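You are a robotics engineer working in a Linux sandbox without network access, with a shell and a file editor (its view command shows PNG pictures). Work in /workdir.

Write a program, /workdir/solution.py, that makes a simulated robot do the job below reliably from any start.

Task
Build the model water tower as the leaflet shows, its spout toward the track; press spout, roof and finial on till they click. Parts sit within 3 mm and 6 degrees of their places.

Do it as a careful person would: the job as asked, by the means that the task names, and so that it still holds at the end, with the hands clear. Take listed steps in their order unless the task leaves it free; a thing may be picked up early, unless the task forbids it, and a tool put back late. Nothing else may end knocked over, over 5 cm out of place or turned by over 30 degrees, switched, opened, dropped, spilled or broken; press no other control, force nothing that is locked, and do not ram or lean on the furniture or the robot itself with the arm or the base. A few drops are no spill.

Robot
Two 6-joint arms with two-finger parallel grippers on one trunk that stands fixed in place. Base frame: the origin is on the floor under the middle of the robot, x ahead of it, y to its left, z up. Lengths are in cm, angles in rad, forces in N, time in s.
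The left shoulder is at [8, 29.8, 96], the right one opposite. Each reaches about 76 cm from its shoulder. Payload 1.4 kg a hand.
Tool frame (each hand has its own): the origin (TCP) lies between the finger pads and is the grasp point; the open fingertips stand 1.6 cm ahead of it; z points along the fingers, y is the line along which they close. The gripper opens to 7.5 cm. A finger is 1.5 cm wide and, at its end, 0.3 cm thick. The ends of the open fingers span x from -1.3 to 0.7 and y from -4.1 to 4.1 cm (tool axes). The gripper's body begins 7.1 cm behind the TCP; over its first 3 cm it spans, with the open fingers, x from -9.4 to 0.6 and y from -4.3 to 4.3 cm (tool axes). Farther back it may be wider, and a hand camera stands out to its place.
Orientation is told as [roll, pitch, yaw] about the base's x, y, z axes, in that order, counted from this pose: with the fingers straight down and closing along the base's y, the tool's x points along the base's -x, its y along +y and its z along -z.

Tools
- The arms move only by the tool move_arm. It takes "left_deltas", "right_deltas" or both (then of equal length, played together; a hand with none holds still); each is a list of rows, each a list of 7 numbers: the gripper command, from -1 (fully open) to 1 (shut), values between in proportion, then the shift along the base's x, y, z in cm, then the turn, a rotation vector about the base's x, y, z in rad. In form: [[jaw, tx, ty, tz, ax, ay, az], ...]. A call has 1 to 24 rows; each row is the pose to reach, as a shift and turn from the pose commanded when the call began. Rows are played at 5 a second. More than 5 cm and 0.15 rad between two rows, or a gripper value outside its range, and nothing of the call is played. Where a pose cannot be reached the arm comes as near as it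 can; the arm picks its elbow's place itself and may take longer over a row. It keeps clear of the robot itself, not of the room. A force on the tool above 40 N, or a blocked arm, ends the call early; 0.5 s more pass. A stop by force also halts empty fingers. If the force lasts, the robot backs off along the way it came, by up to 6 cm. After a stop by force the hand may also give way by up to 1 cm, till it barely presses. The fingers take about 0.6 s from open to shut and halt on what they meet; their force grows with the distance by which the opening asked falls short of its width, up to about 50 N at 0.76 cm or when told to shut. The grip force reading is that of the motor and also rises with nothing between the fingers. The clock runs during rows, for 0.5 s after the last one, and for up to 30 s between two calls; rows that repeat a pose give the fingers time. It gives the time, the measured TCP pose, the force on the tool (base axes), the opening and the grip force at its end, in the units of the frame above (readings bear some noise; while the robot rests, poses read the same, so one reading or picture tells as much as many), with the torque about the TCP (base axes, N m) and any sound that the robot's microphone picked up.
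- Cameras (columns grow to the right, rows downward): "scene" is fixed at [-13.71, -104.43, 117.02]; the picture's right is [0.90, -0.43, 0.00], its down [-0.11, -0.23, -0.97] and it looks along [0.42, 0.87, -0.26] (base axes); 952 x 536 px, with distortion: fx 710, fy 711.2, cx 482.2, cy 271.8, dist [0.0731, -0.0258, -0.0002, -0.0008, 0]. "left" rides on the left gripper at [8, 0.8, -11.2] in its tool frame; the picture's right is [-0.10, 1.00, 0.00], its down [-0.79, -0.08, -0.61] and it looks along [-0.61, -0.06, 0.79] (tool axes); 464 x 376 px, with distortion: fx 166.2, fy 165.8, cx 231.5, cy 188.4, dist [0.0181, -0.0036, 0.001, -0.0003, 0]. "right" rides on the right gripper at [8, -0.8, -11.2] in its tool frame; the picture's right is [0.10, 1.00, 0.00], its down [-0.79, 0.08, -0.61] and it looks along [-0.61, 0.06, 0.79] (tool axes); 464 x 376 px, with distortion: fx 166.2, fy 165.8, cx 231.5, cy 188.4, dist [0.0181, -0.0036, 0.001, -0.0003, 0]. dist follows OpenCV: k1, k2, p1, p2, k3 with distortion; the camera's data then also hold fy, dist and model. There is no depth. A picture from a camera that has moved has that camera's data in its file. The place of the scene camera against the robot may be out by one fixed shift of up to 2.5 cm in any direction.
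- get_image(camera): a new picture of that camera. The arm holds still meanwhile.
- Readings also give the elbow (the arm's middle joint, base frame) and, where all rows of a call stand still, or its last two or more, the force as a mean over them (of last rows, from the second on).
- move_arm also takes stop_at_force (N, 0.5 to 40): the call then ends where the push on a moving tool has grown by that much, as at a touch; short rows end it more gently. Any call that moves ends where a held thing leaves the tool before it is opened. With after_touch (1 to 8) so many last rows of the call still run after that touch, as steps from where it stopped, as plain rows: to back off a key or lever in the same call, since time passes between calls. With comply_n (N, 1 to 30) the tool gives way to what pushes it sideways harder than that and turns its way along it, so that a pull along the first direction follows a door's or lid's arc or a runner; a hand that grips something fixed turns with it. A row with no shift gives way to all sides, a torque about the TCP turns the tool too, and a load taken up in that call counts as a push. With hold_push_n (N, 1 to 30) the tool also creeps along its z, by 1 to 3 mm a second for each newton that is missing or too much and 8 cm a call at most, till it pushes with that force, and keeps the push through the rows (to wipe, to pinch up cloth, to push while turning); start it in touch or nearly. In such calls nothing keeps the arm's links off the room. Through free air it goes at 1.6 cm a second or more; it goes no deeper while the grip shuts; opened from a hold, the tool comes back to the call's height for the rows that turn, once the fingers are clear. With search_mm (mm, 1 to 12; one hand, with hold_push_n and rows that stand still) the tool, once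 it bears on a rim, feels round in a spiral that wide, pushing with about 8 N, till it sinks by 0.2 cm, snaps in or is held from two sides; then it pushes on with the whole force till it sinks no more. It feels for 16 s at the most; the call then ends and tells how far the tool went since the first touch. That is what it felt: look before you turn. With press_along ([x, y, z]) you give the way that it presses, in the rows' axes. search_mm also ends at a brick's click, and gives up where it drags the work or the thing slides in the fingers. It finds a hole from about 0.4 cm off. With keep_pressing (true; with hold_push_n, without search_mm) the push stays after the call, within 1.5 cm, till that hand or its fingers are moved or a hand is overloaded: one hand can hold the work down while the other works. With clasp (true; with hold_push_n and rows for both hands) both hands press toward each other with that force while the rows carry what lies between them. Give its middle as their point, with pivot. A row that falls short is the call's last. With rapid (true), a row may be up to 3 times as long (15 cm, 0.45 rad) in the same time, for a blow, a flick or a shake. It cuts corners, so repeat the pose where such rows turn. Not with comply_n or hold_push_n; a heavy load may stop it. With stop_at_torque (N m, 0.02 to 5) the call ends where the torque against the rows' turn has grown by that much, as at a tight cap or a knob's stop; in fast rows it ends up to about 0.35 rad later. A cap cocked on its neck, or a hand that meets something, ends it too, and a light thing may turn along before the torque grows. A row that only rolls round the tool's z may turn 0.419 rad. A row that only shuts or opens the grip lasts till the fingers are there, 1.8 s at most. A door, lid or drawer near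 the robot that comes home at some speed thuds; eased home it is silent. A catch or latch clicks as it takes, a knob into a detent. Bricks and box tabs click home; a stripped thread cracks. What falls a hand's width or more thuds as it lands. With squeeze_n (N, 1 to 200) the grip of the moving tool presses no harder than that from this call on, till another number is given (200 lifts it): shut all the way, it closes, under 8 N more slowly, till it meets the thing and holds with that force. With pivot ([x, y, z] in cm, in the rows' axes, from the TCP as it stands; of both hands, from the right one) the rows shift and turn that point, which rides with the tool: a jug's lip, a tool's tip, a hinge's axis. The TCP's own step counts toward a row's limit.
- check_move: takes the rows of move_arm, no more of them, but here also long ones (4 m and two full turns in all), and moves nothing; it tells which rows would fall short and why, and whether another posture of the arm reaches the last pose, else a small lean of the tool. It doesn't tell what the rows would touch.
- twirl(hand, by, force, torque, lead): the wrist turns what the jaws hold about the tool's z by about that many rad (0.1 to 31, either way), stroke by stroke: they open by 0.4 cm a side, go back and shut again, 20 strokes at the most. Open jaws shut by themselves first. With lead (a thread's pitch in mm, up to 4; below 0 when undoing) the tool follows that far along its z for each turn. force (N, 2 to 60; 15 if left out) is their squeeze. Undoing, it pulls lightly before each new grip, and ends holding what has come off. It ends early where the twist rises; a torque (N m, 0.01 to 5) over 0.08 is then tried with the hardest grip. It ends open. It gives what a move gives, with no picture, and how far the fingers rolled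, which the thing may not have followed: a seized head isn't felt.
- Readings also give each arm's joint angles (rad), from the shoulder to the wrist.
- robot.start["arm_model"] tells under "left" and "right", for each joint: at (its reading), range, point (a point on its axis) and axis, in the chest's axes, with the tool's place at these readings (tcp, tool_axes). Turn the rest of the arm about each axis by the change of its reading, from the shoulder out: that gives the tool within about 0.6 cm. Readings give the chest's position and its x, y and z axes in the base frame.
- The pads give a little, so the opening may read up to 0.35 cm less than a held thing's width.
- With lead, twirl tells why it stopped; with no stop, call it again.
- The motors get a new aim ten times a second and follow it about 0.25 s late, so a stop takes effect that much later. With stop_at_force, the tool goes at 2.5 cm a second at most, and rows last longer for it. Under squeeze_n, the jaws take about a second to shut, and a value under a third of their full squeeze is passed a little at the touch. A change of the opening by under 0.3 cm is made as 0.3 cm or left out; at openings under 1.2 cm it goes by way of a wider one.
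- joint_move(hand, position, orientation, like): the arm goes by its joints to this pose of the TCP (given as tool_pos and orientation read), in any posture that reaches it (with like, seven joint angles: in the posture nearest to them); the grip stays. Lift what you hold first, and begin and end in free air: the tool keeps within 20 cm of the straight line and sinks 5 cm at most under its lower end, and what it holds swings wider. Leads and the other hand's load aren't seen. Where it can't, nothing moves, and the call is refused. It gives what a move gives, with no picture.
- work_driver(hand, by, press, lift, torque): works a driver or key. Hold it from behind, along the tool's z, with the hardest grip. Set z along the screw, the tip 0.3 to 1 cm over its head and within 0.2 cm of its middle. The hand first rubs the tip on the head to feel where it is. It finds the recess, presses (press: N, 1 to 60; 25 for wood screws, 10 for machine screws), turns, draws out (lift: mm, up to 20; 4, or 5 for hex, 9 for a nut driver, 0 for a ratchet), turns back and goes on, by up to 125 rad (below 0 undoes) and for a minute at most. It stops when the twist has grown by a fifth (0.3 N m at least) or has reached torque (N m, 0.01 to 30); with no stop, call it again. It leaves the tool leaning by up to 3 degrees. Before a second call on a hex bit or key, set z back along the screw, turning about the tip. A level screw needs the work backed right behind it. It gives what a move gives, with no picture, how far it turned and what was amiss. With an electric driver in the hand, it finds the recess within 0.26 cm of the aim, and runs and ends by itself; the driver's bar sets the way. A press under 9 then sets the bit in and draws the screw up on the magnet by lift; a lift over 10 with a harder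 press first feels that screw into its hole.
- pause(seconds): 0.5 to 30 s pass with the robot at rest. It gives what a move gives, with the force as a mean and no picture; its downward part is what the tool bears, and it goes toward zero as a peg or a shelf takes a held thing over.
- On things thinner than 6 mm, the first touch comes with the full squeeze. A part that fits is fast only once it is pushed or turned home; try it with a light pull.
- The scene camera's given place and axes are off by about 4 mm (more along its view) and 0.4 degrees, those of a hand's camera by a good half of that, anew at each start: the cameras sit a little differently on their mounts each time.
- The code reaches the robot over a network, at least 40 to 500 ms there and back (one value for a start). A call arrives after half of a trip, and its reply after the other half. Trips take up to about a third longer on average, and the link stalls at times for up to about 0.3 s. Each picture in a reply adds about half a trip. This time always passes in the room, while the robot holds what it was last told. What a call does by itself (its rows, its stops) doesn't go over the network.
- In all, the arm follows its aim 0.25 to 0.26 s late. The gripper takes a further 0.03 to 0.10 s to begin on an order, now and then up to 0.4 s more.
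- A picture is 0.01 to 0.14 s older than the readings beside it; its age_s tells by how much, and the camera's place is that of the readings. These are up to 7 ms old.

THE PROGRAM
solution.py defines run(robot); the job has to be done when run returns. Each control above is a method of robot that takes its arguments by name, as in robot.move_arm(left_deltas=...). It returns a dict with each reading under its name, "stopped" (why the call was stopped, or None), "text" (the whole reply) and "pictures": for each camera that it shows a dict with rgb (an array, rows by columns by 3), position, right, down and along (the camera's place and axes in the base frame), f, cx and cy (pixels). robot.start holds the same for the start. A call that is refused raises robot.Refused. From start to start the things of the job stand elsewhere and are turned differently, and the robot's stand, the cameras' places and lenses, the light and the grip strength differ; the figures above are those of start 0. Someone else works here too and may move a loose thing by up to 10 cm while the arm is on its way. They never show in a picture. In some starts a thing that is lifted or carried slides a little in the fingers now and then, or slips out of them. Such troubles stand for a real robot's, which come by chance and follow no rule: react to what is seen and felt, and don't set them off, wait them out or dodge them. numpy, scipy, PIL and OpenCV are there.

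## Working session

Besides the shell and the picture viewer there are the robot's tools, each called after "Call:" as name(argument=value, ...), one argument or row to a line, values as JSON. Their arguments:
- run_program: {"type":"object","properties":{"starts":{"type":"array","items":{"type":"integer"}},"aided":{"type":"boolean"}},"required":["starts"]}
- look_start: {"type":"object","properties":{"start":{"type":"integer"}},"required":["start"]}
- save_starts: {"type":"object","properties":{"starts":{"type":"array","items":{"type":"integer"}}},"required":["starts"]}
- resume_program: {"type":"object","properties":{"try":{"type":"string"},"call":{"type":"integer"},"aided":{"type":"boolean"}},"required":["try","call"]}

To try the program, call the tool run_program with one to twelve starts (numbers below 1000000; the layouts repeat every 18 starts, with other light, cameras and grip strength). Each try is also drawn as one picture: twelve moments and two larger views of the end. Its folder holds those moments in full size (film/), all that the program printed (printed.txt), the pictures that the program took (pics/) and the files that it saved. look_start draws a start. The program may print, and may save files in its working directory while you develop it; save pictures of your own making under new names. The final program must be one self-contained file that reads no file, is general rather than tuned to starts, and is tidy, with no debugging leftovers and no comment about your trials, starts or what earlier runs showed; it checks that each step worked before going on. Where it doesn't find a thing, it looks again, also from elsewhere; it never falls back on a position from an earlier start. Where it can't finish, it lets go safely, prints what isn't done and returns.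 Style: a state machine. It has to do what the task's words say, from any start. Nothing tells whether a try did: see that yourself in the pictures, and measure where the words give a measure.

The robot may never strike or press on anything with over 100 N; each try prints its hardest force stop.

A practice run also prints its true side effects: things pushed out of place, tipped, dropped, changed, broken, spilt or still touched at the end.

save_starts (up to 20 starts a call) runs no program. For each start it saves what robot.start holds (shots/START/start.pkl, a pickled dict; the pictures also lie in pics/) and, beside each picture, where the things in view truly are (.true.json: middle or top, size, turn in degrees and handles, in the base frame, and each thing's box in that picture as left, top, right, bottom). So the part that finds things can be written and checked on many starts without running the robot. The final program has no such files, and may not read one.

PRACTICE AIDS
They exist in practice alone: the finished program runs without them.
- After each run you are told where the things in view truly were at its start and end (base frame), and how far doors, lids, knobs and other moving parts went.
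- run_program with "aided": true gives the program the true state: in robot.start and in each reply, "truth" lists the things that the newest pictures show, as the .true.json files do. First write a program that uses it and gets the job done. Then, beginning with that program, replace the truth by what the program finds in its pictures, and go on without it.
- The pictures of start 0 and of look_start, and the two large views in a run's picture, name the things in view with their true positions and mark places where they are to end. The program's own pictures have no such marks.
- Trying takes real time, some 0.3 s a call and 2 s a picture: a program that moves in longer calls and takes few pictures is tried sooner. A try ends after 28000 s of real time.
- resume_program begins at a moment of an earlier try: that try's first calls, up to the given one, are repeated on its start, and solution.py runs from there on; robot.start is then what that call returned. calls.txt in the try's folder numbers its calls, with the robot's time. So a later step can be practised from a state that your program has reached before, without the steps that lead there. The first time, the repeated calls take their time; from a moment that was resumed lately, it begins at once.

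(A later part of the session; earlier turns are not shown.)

```bash
cd /workdir; cat src/g_grasp.py
```

```text
from f_move import *
from scipy import ndimage

# ----------------------------------------------------------------------------
# Which hand takes a part how, and where it must be set down on the way to change the grip
# ----------------------------------------------------------------------------
STAND_OFF = 3.5
LIFT = 2.5 * Z
TIP = 0.25
HAND_CORNERS = hand_shape(3.0, True).vertices


@lru_cache(maxsize=None)
def grips_of(part):
    """All ways to hold a part: the tool's pose in the part's frame, the width there, and a cost."""
    found = []
    for point, axis, width, cost in part.pinches:
        mirrored = len(part.twins) > 1 and not point[0] and not axis[2]
        for closing in [axis] if mirrored else [axis, -axis]:
            for lean in np.radians([0] if part.round and axis[2] else np.arange(-180, 180, 6)):
                fingers = rot(closing * lean) @ (X if axis[2] else -Z)
                for depth, extra in ((0.6, 0.0), (1.2, 0.6), (1.45, 4.0 if part.round else 1.8)):
                    T = pose(tool_axes(closing, fingers), point - depth * fingers)
                    if hand_shape(width + 0.3).distance(T, part.fine_skin).min() > 0.04:
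                        found.append((T, width, cost + extra))
    return found


def twisted_grips(part):
    """For a part that is hemmed in: grips that are askew about the fingers, and turn it as they shut."""
    return [(T @ at(yaw=twist), width, cost + 8 * abs(twist))
            for T, width, cost in grips_of(part) for twist in (-0.36, -0.24, -0.12, 0.12, 0.24, 0.36)]


def press_grips(part):
    """The grips that are steep enough to bear down on a fitted part."""
    return [(T, width, cost + 6 * (1 + T[2, 2])) for T, width, cost in grips_of(part) if T[2, 2] < -0.65]


def spout_pinches():
    """The spout stands on the platform's overhang, which would tip under a push. It is pinched home instead:
    these grips on the platform have one finger on the spout's top and the other under the deck's edge."""
    found, top, edge = [], np.array([0, -3.33, 3.78]), np.array([0, -4.6, -0.15])
    for tilt, swing, sense in itertools.product((0.32, 0.39, 0.45, 0.52), np.radians(np.arange(-90, 91, 6)), (1, -1)):
        axis, ahead = rot(-tilt * X) @ Z, rot(-tilt * X) @ Y
        R = tool_axes(sense * axis, rot(swing * axis) @ ahead)
        span = (top - edge) @ R
        across = 0.05 - max(span[0], 0)
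        on_finger = [across, -span[1] / 2, min(0.8, 1.6 + 1.2 * across)]
        cost = 50 * (tilt - 0.32) ** 2 + 0.5 * swing ** 2
        found.append((pose(R, edge + 0.1 * Z - R @ on_finger), abs(span[1]), cost))
    return found


def on_edge(shape, rest, turn):
    """The resting pose turned by that rotation vector, and raised till the shape stands on its edge."""
    T = pose(rot(turn)) @ rest
    return shifted(T, -apply(T, shape.vertices)[:, 2].min() * Z)


class Ground:
    """The height of the table, with the things of a scene on it, between two corners."""

    def __init__(self, scene, low, high):
        self.low, grid = np.array(low), np.mgrid[low[0]:high[0]:0.5, low[1]:high[1]:0.5].transpose(1, 2, 0)
        self.points = np.dstack([grid, np.full(grid.shape[:2], TABLE_Z)])
        eye = self.points.mean((0, 1)) + 5000 * Z
        rays = unit(self.points.reshape(-1, 3) - eye)
        for shape, T in scene:
            top = eye[2] + rays[:, 2] * shape.cast(T, eye, rays)[0]
            self.points[..., 2] = np.maximum(self.points[..., 2], top.reshape(grid.shape[:2]))

    def lift(self, part, poses):
        """How far the part must be raised from each pose to lie on the ground."""
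        points = part.skin[::len(part.skin) // 60 + 1] @ poses[:, :3, :3].transpose(0, 2, 1) + poses[:, None, :3, 3]
        under = lookup(self.points[..., 2].T, (points[..., :2] - self.low) / 0.5, cv2.INTER_NEAREST)
        return np.percentile(under - points[..., 2], 97, axis=1)


class Spot:
    """A pose T at which a part is taken or left; entry is the shift by which it comes and goes.

    cost[arm, grip, twin] starts as a hopeful guess and is made exact, where needed, by verify.
    reserve is how far (rad) a hold must keep from the joints' limits; it asks for more room around the hand, too.
    rest is the spot at which the part comes to lie when it is left here.
    """

    def __init__(self, plan, T, reserve, entry=LIFT, toll=0.0, rest=None):
        self.plan, self.T, self.entry, self.toll, self.rest = plan, T, entry, toll, rest or self
        self.tools = tools = T @ plan.twins[None] @ plan.grips[:, None]
        backed, raised = tools.copy(), tools.copy()
        backed[..., :3, 3] -= STAND_OFF * tools[..., :3, 2]
        raised[..., :3, 3] += entry
        lean = np.arccos(np.clip(-tools[..., 2, 2], -1, 1))
        above = lean < 1.7
        above[above] = (tools[above][:, 2, :3] @ HAND_CORNERS.T).min(-1) + tools[above][:, 2, 3] > TABLE_Z + 0.1
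        self.cost, self.reserves = np.full((2,) + lean.shape, np.inf), np.full(len(lean), reserve)
        if plan.body.holder:
            self.reserves[0] = 0
        for cost, arm in zip(self.cost, plan.arms):
            slack = arm.slack(np.stack([tools[above], backed[above], raised[above]])).min(0)
            strain = 0.6 * lean[above] ** 2 + np.interp(slack, [0, 0.13, 0.3], [2.8, 0.85, 0])
            cost[above] = np.where(slack > self.reserves[above.nonzero()[0]], strain, np.inf)
            for hold in plan.body.failed:
                if hold.arm is arm and norm(hold.tool[:3, 3] - T[:3, 3]) < 15:
                    cost += 4 * np.exp(-((tools - hold.tool) ** 2 * [8, 8, 8, 0.1]).sum((-1, -2)))
        self.openings = {}

    def verify(self, index):
        """Checks the hand against the part and what stands around, and picks how far it opens there."""
        plan, T = self.plan, self.tools[index[1:]]
        arm, room, width = plan.arms[index[0]], plan.rooms[index[0]], plan.widths[index[1]]
        cost, least, self.openings[index] = np.inf, 0.04 + self.reserves[index[1]] / 2, None
        for margin in (0.85, 0.5, 0.3):
            opening = min(width + 2 * margin, OPEN)
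            clear = plan.play(index[1], opening) + 0.1
            for P, w in ((T, opening), (backed(T, STAND_OFF / 2), opening), (backed(T, STAND_OFF), opening),
                         (shifted(T, self.entry), width if self.entry.any() else opening)):
                if clear > least:
                    clear = min(clear, room.clearance(arm.joints(P, -1), w))
            extra = 2.5 * max(0.7 - clear, 0) + (0.85 - margin) ** 2 + 2 * (clear < 0.2)
            if clear > least and extra < cost:
                cost, self.openings[index] = extra, opening
            if clear < -1 or clear > margin - 0.2:
                break
        self.cost[index] += cost


class Hold:
    """One hand's grip on a part at a spot. The part lies there at spot.T @ twin, the tool at that @ grip."""

    def __init__(self, spot, index):
        plan = spot.plan
        self.spot, self.body, self.arm, self.twin = spot, plan.body, plan.arms[index[0]], plan.twins[index[2]]
        self.grip, self.width = plan.grips[index[1]], plan.widths[index[1]]
        self.tool, self.opening = spot.tools[index[1:]], spot.openings[index]


class Plan:
    """The search for the holds (take, leave, take, leave, ...) that bring a body from where it lies or is held
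    to another pose. It shuns holds like those that failed, and places like those where the body has lain."""

    def __init__(self, world, body, grips, lift=LIFT):
        self.world, self.body, self.arms, self.plays = world, body, world.arms, {}
        self.level_spots, self.tips, self.tipped_spots = [], [], []
        self.rooms = [Room(world, arm, [body], partner=False) for arm in world.arms]
        present = [(inv(body.T), body.holder.width, 0.0)] if body.holder else []
        self.grips, self.widths, self.costs = (np.array(column) for column in zip(*present + grips))
        self.twins = np.array(body.part.twins)
        self.source = Spot(self, body.pose, 0.025, lift)
        if body.holder:
            index = (world.arms.index(body.holder), 0, 0)
            self.source.cost[:] = np.inf
            self.source.cost[index], self.source.openings[index] = 0.0, None

    def play(self, grip, opening):
        """How far the opened fingers keep from the body itself on their way to that grip."""
        if (grip, opening) not in self.plays:
            hand, skin = hand_shape(round(opening, 2)), self.body.part.fine_skin
            self.plays[grip, opening] = min(hand.distance(backed(self.grips[grip], back), skin).min()
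                                            for back in (0, 1, 2))
        return self.plays[grip, opening]

    def to_seat(self, seat, entry):
        target = Spot(self, seat, 0.05, entry)
        holds, cost = self.route([], 1, target)
        if cost > 6:
            for legs, tipped in ((2, False), (3, False), (2, True), (3, True), (4, True)):
                if cost > 5 * legs - 4 + 8 * tipped:
                    way = self.route(self.stations(tipped), legs, target)
                    holds, cost = min((holds, cost), way, key=lambda way: way[1])
        self.cost = cost  #DBG
        return holds

    def to_station(self):
        """The holds that bring the body to any free place; at worst it is left there turned as it is."""
        start, turn = self.source.cost.min(-1), pose(self.source.T[:3, :3])
        spots = sorted(self.stations(), key=lambda spot: spot.toll + (start + spot.cost.min(-1)).min())[:40]
        points = apply(turn, self.body.shape.vertices)
        under = np.append(points.mean(0)[:2], points[:, 2].min())
        spots += [Spot(self, shifted(turn, place - under + up * Z), 0.05) for up in (0, 1) for place in self.places()]
        return next(filter(None, (self.route([], 1, spot)[0] for spot in spots)), None)

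    def in_place(self):
        return self.route([], 1, self.source)[0]

    def places(self):
        """Level places on the table or a rack with the most room around them, far apart.
        The table is known to reach as far as what stands on it."""
        stands = self.world.known(self.world.parts)
        feet = np.vstack([apply(body.T, body.shape.vertices) for body in stands])
        feet = feet[feet[:, 2] < TABLE_Z + 1, :2]
        points = Ground(self.world.scene([self.body]), feet.min(0), feet.max(0)).points
        grid, height = points[..., :2], points[..., 2]
        offsets = np.hypot(*np.mgrid[-24:25, -24:25]) / 2
        under = offsets < self.body.shape.radius + 0.6
        level = ndimage.maximum_filter(height, footprint=under) - ndimage.minimum_filter(height, footprint=under) < 0.25
        crowd = ndimage.grey_dilation(height, structure=-0.3 * offsets) - height
        cost = np.where(level & (height < TABLE_Z + 2.3), crowd + 0.06 * np.abs(grid[..., 0] - 38), np.inf)
        edges = ConvexHull(feet).equations
        outside = (grid @ edges[:, :2].T + edges[:, 2]).max(-1) > -0.5 * self.body.shape.radius
        cost[outside | (grid[..., 0] < 25) | (grid[..., 0] > 56)] = np.inf
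        cost += 0.025 * np.abs(grid[..., 1]) + 1.0 * (height > TABLE_Z + 1.2)
        found = []
        while len(found) < 4 and cost.min() < np.inf:
            best = np.unravel_index(cost.argmin(), cost.shape)
            found.append(np.append(grid[best], height[best]))
            cost[np.linalg.norm(grid - grid[best], axis=-1) < 11] = np.inf
        return found

    def stations(self, tipped=False):
        """The spots where the body can lie. With tipped, also those where it is left on an edge
        and settles from there, which turns it farther than the hand can turn so near the table."""
        if not self.level_spots:
            part = self.body.part
            for place, (rest, margin) in itertools.product(self.places(), part.rests):
                upright = abs(rest[2, 2]) > 0.99
                toll = 3 + 0.25 / margin + (part.round and not upright) * part.shape.radius
                for yaw in np.arange(0, 2 * np.pi / (len(part.twins) if upright else 1) - 0.01, np.pi / 6):
                    T = at(*place, yaw) @ rest
                    visits = sum(part.alike(T, before, 4) for before in self.body.visited)
                    self.level_spots.append(Spot(self, T, 0.09, toll=toll + 4 * visits))
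                    self.tips += [(self.level_spots[-1], at(*place, yaw) @ on_edge(part.shape, rest, TIP * axis))
                                  for axis in (X, -X, Y, -Y) if margin > 1.6 * TIP]
        if tipped and not self.tipped_spots:
            self.tipped_spots = [Spot(self, T, 0.09, toll=spot.toll + 3, rest=spot) for spot, T in self.tips]
        return self.level_spots + self.tipped_spots * tipped

    def route(self, stations, legs, target):
        """The cheapest holds for so many carries, and their cost."""
        spots = [self.source] + stations + [target]
        best = np.array([spot.cost.min(-1).ravel() for spot in spots])
        tolls, grip_cost = np.array([spot.toll for spot in stations]), np.tile(self.costs, 2)
        rests, regrip_cost = [spots.index(spot.rest) for spot in stations], grip_cost.copy()
        if self.body.holder:
            regrip_cost[::len(self.grips)] = np.inf
        for _ in range(2500 if stations or legs == 1 else 0):
            held, trail = best[0] + grip_cost, []
            for _ in range(legs - 1):
                arriving = held + best[1:-1]
                leaving = (arriving.min(1) + tolls)[:, None] + best[rests] + regrip_cost
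                held = leaving.min(0)
                trail.append((arriving.argmin(1), leaving.argmin(0)))
            node = int((held + best[-1]).argmin())
            total = held[node] + best[-1, node]
            if total == np.inf:
                break
            steps = [(len(spots) - 1, node)]
            for came_by, came_from in trail[::-1]:
                station = came_from[node]
                steps += [(rests[station], node), (station + 1, came_by[station])]
                node = came_by[station]
            holds = []
            for i, node in [(0, node)] + steps[::-1]:
                index = divmod(int(node), len(self.grips))
                index += (int(spots[i].cost[index].argmin()),)
                if index not in spots[i].openings:
                    spots[i].verify(index)
                    best[i, node] = spots[i].cost[index[:2]].min()
                    break
                holds.append(Hold(spots[i], index))
            else:
                return holds, total
        return None, np.inf
```

```bash
cd /workdir; cat src/e_world.py
```

```text
from d_parts import *
from contextlib import contextmanager, suppress


class Trouble(Exception):
    """A step did not go as planned; the state machine decides what comes next."""


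class Outdated(Trouble):
    """Things lie a little otherwise than the plan assumed."""


class Missing(Trouble):
    """A body is not where it was."""

    def __init__(self, body):
        super().__init__("the %s is not where it was" % body.name)


# ----------------------------------------------------------------------------
# An arm: its readings, its commands, and where it truly is
# ----------------------------------------------------------------------------
OFFSETS, BASE, PLAY, MOUNT = (slice(i, i + 6) for i in range(0, 24, 6))
JOINT_PLAY = np.array([0.0022, 0.0015, 0.0015, 0.002, 0.003, 0.003])


class Arm:
    """The readings come from the motors. error holds the estimate of what lies between them and the truth:
    joint offsets, a nudge of the arm's foot, the joints' play since the last move, and a nudge of the camera."""

    def __init__(self, robot, name, first):
        start = robot.start
        self.robot, self.name, self.slot = robot, name, np.arange(first, first + 24)
        self.side = 1 if name == "left" else -1
        chest = pose(np.array(start["chest axes"]).T, start["chest position"])
        self.kin = Kinematics(start["arm_model"][name], chest)
        self.foot = pose(None, self.kin.points[0])
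        self.error = np.zeros(24)
        self.load, self.load_width, self.opening = None, 0.0, OPEN
        self.sent = pose(from_rpy(start[name + "_orientation"]), start[name + "_tool_pos"])
        self.lens = View(start["pictures"][name])
        self.mount = inv(self.sent) @ self.lens.T
        self.take(start)
        self.rested = self.q

    @property
    def lags(self):
        miss = gap(self.read, self.sent)
        return norm(miss[:3]) > 1.5 or norm(miss[3:]) > 0.06

    @property
    def blocked(self):
        """Whether the tool is held off its command in a way that its own weight does not explain."""
        miss = gap(self.sent, self.read)
        print("      miss", miss) if norm(miss[:3]) > 0.35 or norm(miss[3:]) > 0.02 else 0  #DBG
        return miss[2] > 0.5 or norm(miss[:2]) > 0.7 or norm(miss[3:]) > 0.05

    def take(self, reply):
        reading = {key[len(self.name) + 1:]: value for key, value in reply.items() if key.startswith(self.name)}
        self.width, self.force = reading["grip_width"], np.array(reading["force"])
        self.q = np.array(reading["joint angles"])[REAL_JOINTS]
        self.reads(pose(from_rpy(reading["orientation"]), reading["tool_pos"]))

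    def reads(self, T):
        q = self.kin.inverse(T)
        self.read, self.q = T, self.q if np.isnan(q).any() else q
        self.refresh()

    def refresh(self):
        self.base = nudged(self.foot, self.error[BASE]) @ inv(self.foot)
        self.tool = self.chain(self.q + self.error[PLAY])[2]
        self.camera = self.tool @ nudged(self.mount, self.error[MOUNT])

    def chain(self, q):
        """The true places of the joints' points and axes and of the tool when the joints read q."""
        points, axes, T = self.kin.chain(q + self.error[OFFSETS])
        return apply(self.base, points), axes @ self.base[:3, :3].T, self.base @ T

    def joints(self, T, slack=0.0):
        """What the joints must read for the tool to be truly at T; None where that leaves less slack."""
        q = self.kin.inverse(inv(self.base) @ T) - self.error[OFFSETS]
        return q if self.kin.slack(q) >= slack else None

    def slack(self, T):
        return self.kin.slack(self.kin.inverse(inv(self.base) @ T) - self.error[OFFSETS])

    def rates(self, point):
        """How the errors nudge a frame at point that rides on the tool."""
        points, axes, _ = self.chain(self.q)
        joints = np.vstack([np.cross(axes, point - points).T, axes.T])
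        return np.hstack([joints, carry(point - self.foot[:3, 3]), joints, np.zeros((6, 6))])

    def play(self, poses, **options):
        """Sends poses (as the motors should read them) as rows; gives the last reply."""
        jaw = float(np.clip(1 - 2 * self.opening / OPEN, -1, 1))
        for i in range(0, len(poses), 24):
            rows = [[jaw] + gap(self.sent, T).tolist() for T in poses[i:i + 24]]
            reply = self.robot.move_arm(**{self.name + "_deltas": rows}, **options)
            self.take(reply)
            self.sent = poses[i:i + 24][-1]
            if reply["stopped"]:
                self.sent = self.read
                break
        return reply

    def photograph(self):
        picture = self.robot.get_image(camera=self.name)["pictures"][self.name]
        view = View(picture)
        self.reads(view.T @ inv(self.mount))
        view.arm, view.T = self, self.camera
        return view


# ----------------------------------------------------------------------------
# The world: one Kalman filter over both arms' errors and all bodies' poses
# ----------------------------------------------------------------------------
SLID = spread([0.3, 0.3, 0.01], [0.001, 0.001, 0.04])
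BUMPED = spread([0.5, 0.5, 0.2], [0.08, 0.08, 0.12])
SLIPPED = spread([0.25, 0.03, 0.25], [0.012, 0.08, 0.012])
ROCKED = spread([0.2, 0.2, 0.12], 0.04)
IN_SLOT = spread(0.1, 0.02)


class Body:
    """One thing. T is its pose in the room, or in the tool's frame while an arm holds it; None until it is found.
    base is the body that it is plugged into, and with which it moves. decoys are places where it was sought in vain,
    visited the poses from which it was taken, failed the holds on it that went wrong.
    riders are the bodies that are plugged into it while it is held or sought, each with its pose in this one's frame.
    """

    def __init__(self, part, first):
        self.part, self.shape, self.name = part, part.shape, part.name
        self.slot = np.arange(first, first + 6)
        self.T = self.holder = self.base = None
        self.decoys, self.visited, self.failed, self.riders = [], [], [], []

    @property
    def pose(self):
        return self.holder.tool @ self.T if self.holder else self.T

    @property
    def centre(self):
        return apply(self.pose, self.shape.centre)

    @property
    def leeway(self):
        """How it may have moved, if it is not seen where it was. What stands in a slot can only rock in it,
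        and the spout only tilt and turn on its peg."""
        if self.base and not self.holder and self.part in (BENT, LADDER, SPOUT):
            play = spread([0.03, 0.03, 0.1], 0.05) if self.part is SPOUT else spread(0.02, 0.004)
            rocking, about_foot = np.r_[0, 0, 0, self.T[:3, 0]], carry(self.centre - self.T[:3, 3])
            return about_foot @ (0.04 ** 2 * np.outer(rocking, rocking) + play) @ about_foot.T
        return SLIPPED if self.holder else ROCKED if self.base else BUMPED if self.part.pinches else SLID


class World:
    gains = []  #DBG
    def __init__(self, robot):
        self.rng = np.random.default_rng(0)
        self.arms = [Arm(robot, "left", 0), Arm(robot, "right", 24)]
        kit = [FOOTING, TRESTLE_RACK, TANK_RACK, LEAFLET, CASING, BENT, BENT, PLATFORM, SPOUT, TANK, ROOF, FINIAL,
               LADDER]
        self.bodies = [Body(part, 48 + 6 * i) for i, part in enumerate(kit)]
        self.footing, self.trestle_rack, self.tank_rack, self.leaflet = self.bodies[:4]
        self.landmarks, self.parts = self.bodies[:3], self.bodies[4:]
        self.bents, self.platform = self.bodies[5:7], self.bodies[7]
        self.cov = np.zeros((48 + 6 * len(kit),) * 2)
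        for arm in self.arms:
            sigma = np.r_[0.015, 0.015, 0.02, 0.05, 0.04, 0.04, [1.2] * 3, [0.003] * 3, JOINT_PLAY,
                          [0.22] * 3, [0.003] * 3]
            self.cov[arm.slot, arm.slot] = sigma ** 2
            self.correct(self.tool_rates(arm, arm.tool[:3, 3]), np.diag([2.5] * 3 + [0] * 3), np.zeros(6))

    def other(self, arm):
        return self.arms[arm is self.arms[0]]

    def known(self, but=()):
        return [body for body in self.bodies if body.T is not None and body not in but]

    # -- the filter
    def tool_rates(self, arm, point):
        H = np.zeros((6, len(self.cov)))
        H[:, arm.slot] = arm.rates(point)
        return H

    def camera_rates(self, arm, point):
        H = self.tool_rates(arm, point)
        H[:, arm.slot[MOUNT]] = carry(point - arm.camera[:3, 3]) @ turned(arm.tool[:3, :3])
        return H

    def body_rates(self, body, point):
        H = self.tool_rates(body.holder, point) if body.holder else np.zeros((6, len(self.cov)))
        parent = body.holder.tool[:3, :3] if body.holder else np.eye(3)
        H[:, body.slot] = carry(point - body.pose[:3, 3]) @ turned(parent)
        return H

    def correct(self, H, info, pull):
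        """Takes in evidence whose cost is 0.5 z' info z - pull' z, where z is H times the state's correction."""
        PH = self.cov @ H.T
        gain = PH @ np.linalg.inv(np.eye(6) + info @ H @ PH)
        change = gain @ pull
        self.cov -= gain @ info @ PH.T
        self.cov = (self.cov + self.cov.T) / 2
        for arm in self.arms:
            arm.error += change[arm.slot]
            arm.refresh()
        for body in self.known():
            body.T = nudged(body.T, change[body.slot])

    def snapshot(self):
        return self.cov.copy(), [arm.error.copy() for arm in self.arms], [(body.T, body.base) for body in self.bodies]

    def restore(self, snapshot):
        self.cov = snapshot[0].copy()
        for arm, error in zip(self.arms, snapshot[1]):
            arm.error = error.copy()
            arm.refresh()
        for body, state in zip(self.bodies, snapshot[2]):
            body.T, body.base = state

    def rewrite(self, slot, H, noise):
        """The errors in slot become H times the state, plus noise."""
        rows = H @ self.cov
        corner = rows @ H.T + noise
        self.cov[slot, :], self.cov[:, slot] = rows, rows.T
        self.cov[np.ix_(slot, slot)] = corner

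    def reseat(self, arm):
        """The joints sit anew in their play."""
        arm.error[PLAY] = 0
        arm.refresh()
        self.rewrite(arm.slot[PLAY], np.zeros((6, len(self.cov))), np.diag(JOINT_PLAY) ** 2)

    def moved(self, arm):
        """With a move the joints' offsets drift, the more the farther it goes, and what is held may creep."""
        self.reseat(arm)
        self.cov[arm.slot[OFFSETS], arm.slot[OFFSETS]] += 0.0003 ** 2 + JOINT_PLAY ** 2 * norm(arm.q - arm.rested)
        arm.rested = arm.q
        if arm.load:
            self.loosen(arm.load, SLIPPED / 200)

    def stack(self, body):
        """The body with all that is plugged into it."""
        return [body] + [rider for other in self.known() if other.base is body and not other.holder
                         for rider in self.stack(other)]

    def loosen(self, body, cov):
        """The body's stack may have moved by a nudge with this spread (about its middle, in its parent's axes)."""
        about = apply(body.T, body.shape.centre)
        G = np.zeros((len(self.cov), 6))
        for rider in self.stack(body):
            G[rider.slot] = carry(rider.T[:3, 3] - about)
            if rider.part.round:
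                G[rider.slot[3:]] -= np.outer(rider.T[:3, 2], rider.T[:3, 2]) @ G[rider.slot[3:]]
        self.cov += G @ cov @ G.T

    def sway(self, by):
        """The bents may have rocked in their slots, which shifts the platform with all on it by so much."""
        across, along = self.footing.T[:3, :2].T
        G = np.zeros(len(self.cov))
        for bent in self.bents if self.platform.base and not self.platform.holder else []:
            G[bent.slot[3:]] = -across / BENT_HEIGHT
            for rider in self.stack(self.platform):
                G[rider.slot[:3]] = along
        self.cov += by ** 2 * np.outer(G, G)

    @property
    def lean(self):
        """How far the platform has been shifted that way."""
        return apply(inv(self.footing.T), self.platform.pose[:3, 3])[1] if self.platform.base else 0.0

    def put(self, body, T, cov, holder=None):
        """Starts the body's estimate afresh."""
        if body.holder:
            body.holder.load = None
        body.T, body.holder, body.base = T, holder, None
        if holder:
            holder.load, holder.load_width = body, holder.width
        self.rewrite(body.slot, np.zeros((6, len(self.cov))), 0)
        self.loosen(body, cov)

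    def plug(self, body, base, T, cov):
        """Starts the body's estimate afresh, as plugged into base at the pose T."""
        self.put(body, T, spread(0, 0))
        self.rewrite(body.slot, self.body_rates(base, T[:3, 3]), 0)
        self.loosen(body, cov)
        body.base = base

    def stow_riders(self, body):
        """What is plugged into the body goes along with it unseen, till it is put back in its place on it."""
        body.riders = [(rider, inv(body.T) @ rider.T) for rider in self.stack(body)[1:]]
        for rider, _ in body.riders:
            rider.T = None

    def place_riders(self, body):
        for rider, T in body.riders:
            self.plug(rider, rider.base, body.T @ T, spread(0.05, 0.01))

    def let_go(self, body):
        self.rewrite(body.slot, self.body_rates(body, body.pose[:3, 3]), 0)
        body.T, body.holder.load, body.holder = body.pose, None, None
        self.place_riders(body)

    def lose(self, body):
        for each in self.stack(body):
            each.T = each.base = None

    def tie(self, body, base, T, cov):
        """Takes in that the body lies at the pose T within the spread cov, as seen from base (None: the room)."""
        point = body.pose[:3, 3]
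        H = self.body_rates(body, point) - (self.body_rates(base, point) if base else 0)
        info = np.linalg.inv(cov)
        self.correct(H, info, info @ gap(body.pose, T))

    def reframe(self, body, change):
        """Moves the body's frame by a change that leaves its shape where it is."""
        H = np.zeros((6, len(self.cov)))
        H[:, body.slot] = carry((body.T @ change - body.T)[:3, 3])
        self.rewrite(body.slot, H, 0)
        body.T = body.T @ change

    # -- pictures
    def hands(self, viewer):
        """The grippers as things that hide others: shape, pose, and how much to allow around them."""
        return [(hand_shape(round(arm.width, 1), arm is not viewer), arm.tool, 0.12 if arm is viewer else 0.3)
                for arm in self.arms]

    def postures(self):
        return {arm: (arm.q, arm.width) for arm in self.arms}

    def photograph(self, arm):
        view = arm.photograph()
        view.postures, view.fits = self.postures(), {}
        return view

    @contextmanager
    def supposing(self, postures):
        """For a while, reckons with the arms at these joint readings and openings."""
        def assume(wanted):
            for arm, (q, width) in wanted.items():
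                if norm(q - arm.q) > 0.002:
                    arm.q, arm.width = q, width
                    self.reseat(arm)

        present = self.postures()
        assume(postures)
        try:
            yield
        finally:
            assume(present)

    @contextmanager
    def recalling(self, view):
        """For a while, reckons with the arms as they stood when the view was taken."""
        with self.supposing(view.postures):
            view.T = view.arm.camera
            yield

    def scene(self, but=()):
        return [(body.shape, body.pose) for body in self.known(but)]

    def outline(self, view, body):
        return Edges(view, body.shape, body.pose, self.scene([body]), self.hands(view.arm))

    def absorb(self, view, H, fit, prior):
        """Takes in a fit, less sharp than it claims: beside the edges' bias,
        the filter is only nearly linear while the joints' offsets are still in doubt."""
        doubt = self.cov.diagonal()[view.arm.slot[OFFSETS]].sum()
        soften = np.linalg.inv(np.eye(6) + fit.info @ fit.edges.bias(fit.T, fit.T[:3, 3], 2 * doubt))
        self.correct(H, soften @ fit.info, soften @ (fit.pull + fit.info @ gap(prior, fit.T)))

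    def measure_fingers(self, view):
        arm = view.arm
        H = self.tool_rates(arm, arm.tool[:3, 3]) - self.camera_rates(arm, arm.tool[:3, 3])
        view.T = arm.camera
        fit = Fit(view, hand_shape(arm.width), arm.tool, H @ self.cov @ H.T, [], [], self.rng)
        if fit.match > 0.7:
            self.absorb(view, H, fit, arm.tool)

    def sighting(self, view, body, point):
        """How the errors nudge the body about point as the view's camera sees it, and that nudge's covariance."""
        H = self.body_rates(body, point) - self.camera_rates(view.arm, point)
        pixel = norm(body.centre - view.T[:3, 3]) / view.focal[0]
        return H, H @ self.cov @ H.T + spread(0.25 * pixel, 0.25 * pixel / body.shape.radius)

    def measure(self, view, body, hint=None):
        """Fits the body to the view, and takes the fit in if it is good."""
        with self.recalling(view):
            T = body.pose
            H, cov = self.sighting(view, body, T[:3, 3])
            fit = Fit(view, body.shape, T, cov, self.scene([body]), self.hands(view.arm), self.rng, hint)
            if fit.good or (body.holder and fit.glimpsed):
                self.absorb(view, H, fit, T)
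        return fit

    def follow(self, views, body):
        """Measures the body in the views. Where they agree poorly with it, searches all of them at once
        for a better pose within its leeway, and then farther out."""
        before = self.snapshot()
        fits = [self.measure(view, body) for view in views]
        for farther, content in ((1, 0.7), (3, 0.45)):
            count = sum(fit.count for fit in fits)
            if count < 8 or all(fit.count < 8 or (fit.match > content and fit.surprise < 8 * farther) for fit in fits):
                break
            kept, outlines = self.snapshot(), []
            self.restore(before)
            self.loosen(body, body.leeway * farther ** 2)
            for view in views:
                with self.recalling(view):
                    outlines.append(self.outline(view, body))
                    cov = self.sighting(view, body, body.pose[:3, 3])[1]
            hint = search_pose(outlines, body.pose, cov, self.rng), spread(0.04, 0.04 / body.shape.radius)
            moved = [self.measure(view, body, hint) for view in views]
            gain = sum(fit.worth for fit in moved) - sum(fit.worth for fit in fits)
            self.gains.append((body.name, farther, round(gain, 1), round(count), round(overall(fits), 2), round(overall(moved), 2), round(norm(hint[0][:3, 3] - before[2][self.bodies.index(body)][0][:3, 3]), 2) if not body.holder else 0))  #DBG
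            if overall(moved) > 0.5 and gain > (1.5 + 0.04 * count) * (farther + 0.5 * bool(body.holder)):
                fits = moved
                self.gains[-1] += ("TAKEN",)  #DBG
            else:
                self.restore(kept)
        for view, fit in zip(views, fits):
            view.fits[body] = fit

    def look(self, arms, focus=()):
        """Views by these arms' cameras, in which the nearest landmarks and the bodies in focus are followed."""
        views = [self.photograph(arm) for arm in arms]
        landmarks = sorted(self.landmarks, key=lambda body: norm(body.centre - arms[-1].tool[:3, 3]))
        self.gains = []  #DBG
        for body in dict.fromkeys(landmarks[:2] + list(focus)):
            self.follow(views, body)
        return views

    def absent(self, views, body):
        """Whether the body's edges should be in plain sight in the views, and are not there;
        the fewer they are, the more of them must be amiss."""
        fits = [view.fits[body] for view in views]
        count = sum(fit.count for fit in fits)
        return count > 10 and not seen(views, body) and overall(fits) < 0.33 - 2.2 / count


def seen(views, body):
    return any(view.fits[body].good for view in views)
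```

```bash
cd /workdir; cat dev/lg.py | head -30; ls runs | tail -12; grep -n "pinch\|askew\|check \|SPOUT\|spout" runs/043_217/printed.txt | sed -n 1,60p
```

```text
"""python dev/lg.py 023_60 FROM TO [brief] : log between two call numbers"""
import sys,re,glob
d=glob.glob('/workdir/runs/%s'%sys.argv[1].replace('_','_start'))[0]; a,b=int(sys.argv[2]),int(sys.argv[3]); n=0; brief=sys.argv[4:]
for l in open(d+'/log.txt'):
    m=re.match(r'\s*(?:== |#)(\d+)',l)
    if m: n=int(m.group(1))
    l=re.sub(r'array\(|np\.float64\(|\)(?=[,\]])','',l.rstrip()); l=re.sub(r'(\.\d\d)\d{4,}',r'\1',l); l=re.sub(r'  cpu \d+','',l); l=re.sub(r'(?<=\S) {2,}',' ',l); l=re.sub(r'\[ ','[',l)
    if a<=n<=b and 'joist' not in l and not (brief and re.search(r' look | err \[|hover|siding|believed|rest |grasp error|  over |review|  check|lowered|bear |shut ',l)) and not (brief==['bb'] and re.search('found|truth|CHOOSE|RECOVER|INSPECT|lean',l)): print(l[:215])
042_start142
042_start143
043_start206
043_start208
043_start210
043_start211
043_start212
043_start215
043_start216
043_start217
043_start219
043_start233grep: runs/043_217/printed.txt: No such file or directory
```

```bash
cd /workdir; for r in runs/043_start217 runs/043_start211 runs/043_start216 runs/043_start219 runs/043_start206 runs/042_start133 runs/042_start135 runs/042_start137; do echo "=== $r"; awk '/== .*(FIT|REGRIP|PRESS|RELEASE|CHECK).*spout/{f=1} /== .*tank/{f=0} f' $r/log.txt | grep -E "askew|pinch|plan|truth|== " | sed -E 's/array\(//g; s/ +/ /g' | cut -c1-170 | head -24; done
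```

```text
=== runs/043_start217
== 257 FIT spout cpu 154 mem 385/385
== 294 RELEASE spout cpu 171 mem 415/415
== 300 CHECK spout cpu 171 mem 431/431
== 302 CHOOSE spout cpu 172 mem 449/449
 truth [51.6 5.4 82.7] (79.0, 5) est [50.898 5.134 82.625] 79 4
== 302 REGRIP spout cpu 172 mem 449/449
 plan [('right', [49.3, 4.6, 82.2]), [ 0.04, 1. , -0.07]), np.float64(4.129994725046462), np.float64(5.829994725046462))]
== 302 PRESS spout cpu 172 mem 449/449
 askew 0.049
 pinch 12 4.0 4.129994725046462 [-0.2 -0.7 0.6]
 pinch 25 3.88 4.129994725046462 [-0.8 -0.4 1.1]
== 315 CHECK spout cpu 173 mem 313/450
== 322 CHOOSE spout cpu 214 mem 310/450
 truth [51.5 5.1 82.6] (70.0, 0) est [50.749 4.825 82.663] 72 2
=== runs/043_start211
== 331 FIT spout cpu 181 mem 545/593
== 363 RELEASE spout cpu 230 mem 539/593
== 369 CHECK spout cpu 230 mem 552/593
== 371 CHOOSE spout cpu 231 mem 568/593
 truth [35.6 7.7 82.8] (-99.0, 0) est [35.848 7.933 82.779] -96 1
== 371 REGRIP spout cpu 231 mem 568/593
 plan [('right', [36.8, 7.9, 82.4]), [ 0.9 , -0.19, -0.38]), np.float64(4.117731892445655), np.float64(5.817731892445655))]
== 371 PRESS spout cpu 231 mem 516/593
 askew -0.071
 pinch 4 4.05 4.117731892445655 [-0.1 1.6 0.3]
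 askew -0.033
 pinch 12 3.96 4.117731892445655 [-1.1 0.7 -1.5]
 pinch 25 3.94 4.117731892445655 [-0.1 0.5 -1.4]
 pinch 40 3.92 4.117731892445655 [ 0.3 2.4 -2.9]
 askew 0.049
 pinch 12 3.96 4.117731892445655 [ 0.2 -0.1 -0.9]
 pinch 25 3.94 4.117731892445655 [-0.3 1.4 -2.3]
 pinch 40 3.92 4.117731892445655 [-0.1 0.2 0.4]
 askew 0.056
 pinch 12 3.98 4.117731892445655 [-0.6 -0.3 -0.8]
 pinch 25 3.94 4.117731892445655 [-0.1 0.6 -0.2]
 pinch 40 3.92 4.117731892445655 [ 0.3 -0.5 -0.8]
== 430 CHECK spout cpu 242 mem 517/593
== 432 CHOOSE spout cpu 243 mem 517/593
=== runs/043_start216
== 333 FIT spout cpu 183 mem 314/396
== 367 RELEASE spout cpu 230 mem 405/410
== 376 CHECK spout cpu 231 mem 405/410
== 378 CHOOSE spout cpu 231 mem 407/410
 truth [53.1 12.5 82.7] (-79.0, 6) est [52.89 12.346 82.663] -80 5
== 378 REGRIP spout cpu 231 mem 407/410
 plan [('left', [53.6, 12.5, 82.4]), [ 0.94, 0.16, -0.31]), np.float64(4.129994725046462), np.float64(5.829994725046462))]
== 378 PRESS spout cpu 231 mem 407/410
 askew 0.008
 pinch 12 4.0 4.129994725046462 [-0.4 0.9 -0.9]
 pinch 25 3.91 4.129994725046462 [ 0.1 -0.5 0.9]
== 395 CHECK spout cpu 232 mem 409/410
== 397 CHOOSE spout cpu 233 mem 425/425
 truth [53.1 12.6 82.6] (-79.0, 0) est [53.023 12.41 82.582] -79 3
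=== runs/043_start219
== 262 FIT spout cpu 150 mem 357/357
== 364 RELEASE spout cpu 176 mem 492/492
== 370 CHECK spout cpu 176 mem 493/492
== 375 CHOOSE spout cpu 178 mem 489/493
 truth [47.5 -6.5 82.8] (96.0, 0) est [47.602 -6.725 82.723] 94 1
== 375 CHECK platform cpu 178 mem 489/493
== 377 CHOOSE platform cpu 179 mem 488/493
 truth [42.8 -6.9 81. ] (94.0, 0) est [42.873 -7.064 81.068] 94 0
== 377 REGRIP spout cpu 179 mem 488/493
 plan [('left', [46.1, -6.1, 82.2]), [ 0.06, -1. , -0. ]), np.float64(4.129994725046462), np.float64(5.829994725046462))]
== 377 PRESS spout cpu 179 mem 489/493
 askew 0.131
 pinch 4 4.06 4.129994725046462 [-0.3 0.6 1.9]
 askew 0.120
 pinch 4 4.06 4.129994725046462 [-3.3 1.4 2.3]
 askew 0.166
 pinch 12 3.98 4.129994725046462 [-0.3 0.5 0.7]
 pinch 25 3.91 4.129994725046462 [1.1 0.7 0.3]
 pinch 40 3.91 4.129994725046462 [ 0.5 -1.2 -1. ]
 askew 0.150
 pinch 12 3.96 4.129994725046462 [1.2 0.4 0.9]
 pinch 25 3.91 4.129994725046462 [0.7 0. 0.5]
 pinch 40 3.89 4.129994725046462 [-0.1 -1.1 0.3]
== 429 CHECK spout cpu 223 mem 492/493
=== runs/043_start206
== 302 FIT spout cpu 185 mem 355/397
== 352 RELEASE spout cpu 231 mem 478/478
== 361 CHECK spout cpu 231 mem 479/478
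== 363 CHOOSE spout cpu 232 mem 480/479
 truth [41.8 0.6 82.8] (-69.0, 0) est [40.792 0.229 82.615] -67 0
== 363 CHECK platform cpu 232 mem 480/479
== 365 CHOOSE platform cpu 232 mem 480/479
 truth [46.1 2.3 81. ] (-68.0, 0) est [45.059 2.065 81.007] -67 0
== 365 REGRIP spout cpu 232 mem 480/479
 plan [('right', [41.4, 0.6, 82.3]), [ 0.88, 0.36, -0.32]), np.float64(4.129994725046462), np.float64(5.829994725046462))]
== 365 PRESS spout cpu 232 mem 480/479
 askew 0.020
 pinch 12 3.97 4.129994725046462 [-0.5 0.2 -0.4]
 pinch 25 3.94 4.129994725046462 [-0.3 -0.7 0.8]
 pinch 40 3.91 4.129994725046462 [-0.4 1.7 -1.6]
 askew 0.052
 pinch 12 3.97 4.129994725046462 [-0.5 0.9 1. ]
 pinch 25 3.91 4.129994725046462 [ 0.1 -0.7 -3.5]
 pinch 40 3.88 4.129994725046462 [ 0. 1.2 -1.6]
 askew 0.105
 pinch 12 3.97 4.129994725046462 [0.3 0.3 0.4]
 pinch 25 3.88 4.129994725046462 [-0.2 -0.4 -1.1]
== 402 CHECK spout cpu 235 mem 480/480
== 404 CHOOSE spout cpu 236 mem 480/480
=== runs/042_start133
== 272 FIT spout cpu 112
== 315 RELEASE spout cpu 160
== 321 CHECK spout cpu 160
== 323 CHOOSE spout cpu 160
 truth [31.2 -1.1 82.7] (-62.0, 5) est [31.265 -1.07 82.678] -61 4
== 323 REGRIP spout cpu 160
 plan [('right', [32.4, -0.9, 82.3]), [ 0.15, 0.96, -0.25]), np.float64(4.091163340567282), np.float64(5.791163340567282))]
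== 323 PRESS spout cpu 161
 askew 0.111
 pinch 4 3.98 4.091163340567282 [ 0.9 -0.1 0.7]
 askew 0.104
 pinch 4 3.98 4.091163340567282 [ 1.1 0. -1.4]
 askew 0.113
 pinch 12 3.91 4.091163340567282 [ 0.5 -0.6 0.9]
== 357 CHECK spout cpu 164
== 359 CHOOSE spout cpu 165
 truth [31.1 -1. 82.6] (-65.0, 0) est [31.311 -0.948 82.523] -63 0
=== runs/042_start135
== 308 FIT spout cpu 174
== 407 RELEASE spout cpu 187
== 413 CHECK spout cpu 188
== 415 CHOOSE spout cpu 188
 truth [57.1 6.1 82.7] (134.0, 6) est [57.415 6.056 82.644] 130 5
== 415 REGRIP spout cpu 188
 plan [('left', [56. , 5.7, 82.2]), [ 0.42, -0.9 , -0.09]), np.float64(4.129994725046462), np.float64(5.829994725046462))]
== 415 PRESS spout cpu 188
 askew 0.126
 pinch 4 4.07 4.129994725046462 [1.2 0.5 1.3]
 askew 0.027
 pinch 12 3.99 4.129994725046462 [-0.3 0.2 0.7]
 pinch 25 3.88 4.129994725046462 [0.8 0. 0.7]
== 435 CHECK spout cpu 190
== 437 CHOOSE spout cpu 190
 truth [57.2 5.8 82.6] (129.0, 0) est [57.288 5.984 82.55 ] 135 0
=== runs/042_start137
== 321 FIT spout cpu 168
== 366 RELEASE spout cpu 174
== 372 CHECK spout cpu 174
== 374 CHOOSE spout cpu 175
 truth [40.3 3. 82.7] (-3.0, 5) est [39.83 3.698 82.616] -3 2
== 374 CHECK platform cpu 175
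== 376 CHOOSE platform cpu 175
 truth [40.5 7.8 81. ] (-3.0, 0) est [40.08 8.467 81.043] -3 1
== 376 REGRIP spout cpu 175
 plan [('right', [39.9, 4.5, 82.3]), [ 0.05, 0.95, -0.31]), np.float64(4.129994725046462), np.float64(5.829994725046462))]
== 376 PRESS spout cpu 175
 askew -0.006
 pinch 12 4.0 4.129994725046462 [0.5 0.2 0.2]
 pinch 25 3.89 4.129994725046462 [ 0.2 -0.5 0.4]
== 390 CHECK spout cpu 176
== 392 CHOOSE spout cpu 177
 truth [40.3 3. 82.6] (-3.0, 0) est [39.767 3.686 82.627] -3 1
```

```bash
cd /workdir; sed -n 1,210p src/d_parts.py | grep -n -i -A22 "def spout\|^SPOUT" | head -70; cat dev/dbg.py | head -90
```

```text
66:def spout_shape():
67-    s = Shape(0.2).box(1.15, 1.15, (0, 3.0), BLACK)
68-    s.rod([0, -0.5, 1.31], [0, -3.09, 2.95], 0.21, STEEL)
69-    return s.rod([0, -3.09, 2.95], [0, -3.5, 2.5], 0.21, STEEL).done()
70-
71-
72-def tank_shape():
73-    return Shape(0.25).lathe([(2.8, 0), (2.8, 4.96)], RED).bore(0, 0, 4.96, 2.49, DARK_RED).done()
74-
75-
76-def roof_shape():
77-    s = Shape(0.25).lathe([(2.4, 0), (2.4, 0.7)], SLATE).lathe([(2.95, 0.7), (2.95, 1.48), (0.35, 3.04)], SLATE)
78-    return s.lathe([(0.3, 3.04), (0.3, 3.5)], SLATE).done()
79-
80-
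81-def finial_shape():
82-    s = Shape(0.15).lathe([(0.65, 0), (0.65, 1.22)], WHITE)
83-    return s.lathe([(0.23, 1.22), (0.44, 1.8), (0.05, 2.36)], WHITE, rims=False).done()
84-
85-
86-def ladder_shape():
87-    s = Shape(0.3, 0.8).box(2.0, 0.8, (0, 1.0), WHITE)
88-    for side in (-1, 1):
--
144:SPOUT = Part("spout", spout_shape(), 1,
145-             [((0, 0, 2.3), X, 1.15, 0), ((0, 0, 2.7), Y, 1.15, 0.3), ((0, 0, 1.5), Z, 3.0, 0.5)])
146-TANK = Part("tank", tank_shape(), ROUND, [((0, 0, 3.8), X, 5.6, 0), ((0, 0, 2.48), Z, 4.96, 2.0)])
147-ROOF = Part("roof", roof_shape(), ROUND, [((0, 0, 1.15), X, 5.9, 0)])
148-FINIAL = Part("finial", finial_shape(), ROUND,
149-              [((0, 0, 0.8), X, 1.3, 0), ((0, 0, 1.8), X, 0.88, 2.5), ((0, 0, 1.18), Z, 2.36, 2.5)])
150-LADDER = Part("ladder", ladder_shape(), 2,
151-              [((0, 0, z), X, 1.7, cost) for z, cost in ((12.2, 0), (9.0, 0.1), (5.0, 0.3))]
152-              + [((0.6, 0, z), Y, 0.3, 1.0) for z in (12.2, 9.5, 5.0)])
153-RACK_SLOTS = [(BENT, at(-4.5, 5, 0.8)), (BENT, at(-4.5, -5, 0.8)), (LADDER, at(5.5, 5, 0.8))]
154-
155-# ----------------------------------------------------------------------------
156-# The gripper, in the tool's frame
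157-# ----------------------------------------------------------------------------
158-OPEN = 7.5
159-GRIPPER_GREY = (64, 64, 66)
160-FINGER_SECTIONS = [(1.51, -0.56, 0.0, 0.26), (-1.14, -2.78, 0.04, 0.735), (-2.85, -4.65, 0.15, 1.45),
161-                   (-4.6, -9.3, 0.3, 3.2), (-6.0, -9.3, 0.3, 3.2)]  # z, back x, inner y, outer y
162-
163-
164-def add_finger(shape, side, width):
165-    cuts = [np.array([[x, side * (width / 2 + y), z] for y in (inner, outer) for x in (0.62, back)])
166-            for z, back, inner, outer in FINGER_SECTIONS]
def yaw_of(T): return math.atan2(T[1, 0], T[0, 0])
# ---- development only: logging, overlays, checkpoints
import resource, pickle, os, time, sys, traceback
np.set_printoptions(precision=3, suppress=True, linewidth=200)
TRUE={'water tower footing':'footing','trestle parts rack':'trestle rack','tank parts rack':'tank rack','frost casing':'frost casing','trestle bent':'bent','tank platform':'platform','water tank':'tank','tank roof':'roof','roof finial':'finial','water spout':'spout','tower ladder':'ladder','water tower leaflet':'leaflet'}
CAP=1300
class Rec:
    def __init__(s,r): s._r=r; s.start=r.start; s.n=0; s.truth={}; s.all={}
    def __getstate__(s): return dict(n=s.n,truth=s.truth,all=s.all)
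    def __getattr__(s,name):
        if name.startswith('_'): raise AttributeError(name)
        f=getattr(s._r,name)
        def g(**kw):
            r=f(**kw); s.n+=1; s.last=r.get('text','')
            if s.n>CAP: raise KeyboardInterrupt
            for line in r.get('text','').split('\n'):
                if 'heard' in line.lower() or (r.get('stopped') and ':' not in line[:25]): print('   #%d TEXT'%s.n,line)
            now={}
            for t in r.get('truth') or []: now.setdefault(TRUE.get(t['name'],t['name']),[]).append((np.array(t['centre']),t['yaw'],t['tilt'],s.n))
            s.all.update(now)
            if now:
                with open('truth.pkl','ab') as fh: pickle.dump((s.n,now),fh)
            for t in r.get('truth') or []:
                k=TRUE.get(t['name'],t['name']); old=s.truth.get(k); c=np.array(t['centre'])
                held=any(a.load and a.load.name==k for a in s.world.arms)
                if old is not None and k in TRUE.values() and k!='bent' and not held and not old[1] and norm(c-old[0])>.45: print('   #%d TRUE MOVE'%s.n,k,old[0],c,t['yaw'],t['tilt'])
                s.truth[k]=(c,held,t['yaw'],t['tilt'])
            return r
        return g
def overlay(view,fits,bodies,px=300):
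    pts=np.vstack([apply(b.pose,b.shape.vertices) for b in bodies[-1:]]); uv=view.project(pts)
    m=(uv.max(0)+uv.min(0))/2; h=int(min(150,(uv.max(0)-uv.min(0)).max()*.6+22)); sc=px/(2*h)
    M=np.array([[-sc,0,px/2+sc*m[0]],[0,-sc,px/2+sc*m[1]]])
    im=cv2.warpAffine(view.rgb.astype(np.uint8),M,(px,px),flags=cv2.INTER_CUBIC); raw=im.copy()
    for b,f in fits.items():
        if not hasattr(f,'edges'): continue
        for uv,t in zip(view.project(apply(f.T,f.edges.local))@M[:,:2].T+M[:,2],f.trust): cv2.circle(im,tuple(int(v) for v in np.rint(uv*16)),14,(0,255,0) if t>0.5 else (255,255,0) if t>.2 else (255,0,255),-1,cv2.LINE_AA,4)
    return im,raw
_look=World.look
def fits_text(v): return ' '.join('%s[%s%.2f/%.0f%s]'%(b.name[-6:] if b.part.pinches else b.name[:3],'' if f.good else '!',f.match,f.count,' s%.0f'%f.surprise if f.surprise>9 else '') for b,f in v.fits.items() if f.count)
def true_error(w,rec,b):
    def err(x):
        c=[t for t in rec.all.get(x.name,[])]
        if not c: return None
        t=min(c,key=lambda t:norm(t[0]-x.centre)); return x.centre-t[0],t
    e,f=err(b),err(w.footing)
    if e is None or f is None or e[1][3]<rec.n-2: return ''
    return '%s err %s y%.0f t%.0f'%(b.name[-6:],(e[0]-f[0]).round(2),e[1][1]-f[1][1],e[1][2])
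def look(self,arms,focus=()):
    vs=_look(self,arms,focus); rec=arms[0].robot; n=rec.n-len(arms)
    for v in vs:
        n+=1; v.T=v.arm.camera
        print('   #%d look %s'%(n,v.arm.name[0]),fits_text(v))
        if focus:
            im,raw=overlay(v,v.fits,list(focus)); cv2.putText(im,'%d%s'%(n,v.arm.name[0]),(4,18),0,0.6,(255,255,0),2)
            os.makedirs('o',exist_ok=True); cv2.imwrite('o/%04d.jpg'%n,np.hstack([im,raw])[...,::-1],[1,90])
    more=[str(g) for g in self.gains if len(g)>7]+[true_error(self,rec,b) for b in list(focus)[-1:]]
    if any(more): print('        ',*more)
    return vs
World.look=look
PARTS={p.name:p for p in list(globals().values()) if isinstance(p,Part)}
G=globals()
class Pk(pickle.Pickler):
    def persistent_id(s,o):
        if isinstance(o,Part): return ('p',o.name)
        if isinstance(o,Shape):
            for p in PARTS.values():
                if p.shape is o: return ('s',p.name)
        if isinstance(o,type) and G.get(o.__name__) is o and o.__module__==Part.__module__: return ('c',o.__name__)
        if isinstance(o,Plan): return ('n',None)
        if isinstance(o,np.ndarray) and o.ndim==3 and o.size>400000: return ('n',None)
class Up(pickle.Unpickler):
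    def persistent_load(s,i): return None if i[0]=='n' else G[i[1]] if i[0]=='c' else PARTS[i[1]] if i[0]=='p' else PARTS[i[1]].shape
_load=Up.load
def _upgraded(s):
    r=_load(s); w=r[0] if isinstance(r,tuple) else r
    fresh=leaflet_steps(w)
    for st,f in zip(w.steps,fresh):
        for k,v in f.__dict__.items():
            if not hasattr(st,k): setattr(st,k,st.checked if k=='sat' else v)
    for b in w.bodies:
        for k in ('visited','failed','riders'):
            if not hasattr(b,k): setattr(b,k,[])
    for k,v in dict(unsure=False,again=False).items():
        if not hasattr(w,k): setattr(w,k,v)
    return r
Up.load=_upgraded
def _step_state(s): return dict(s.__dict__)
Step.__getstate__=_step_state
def entering(self,state):
```

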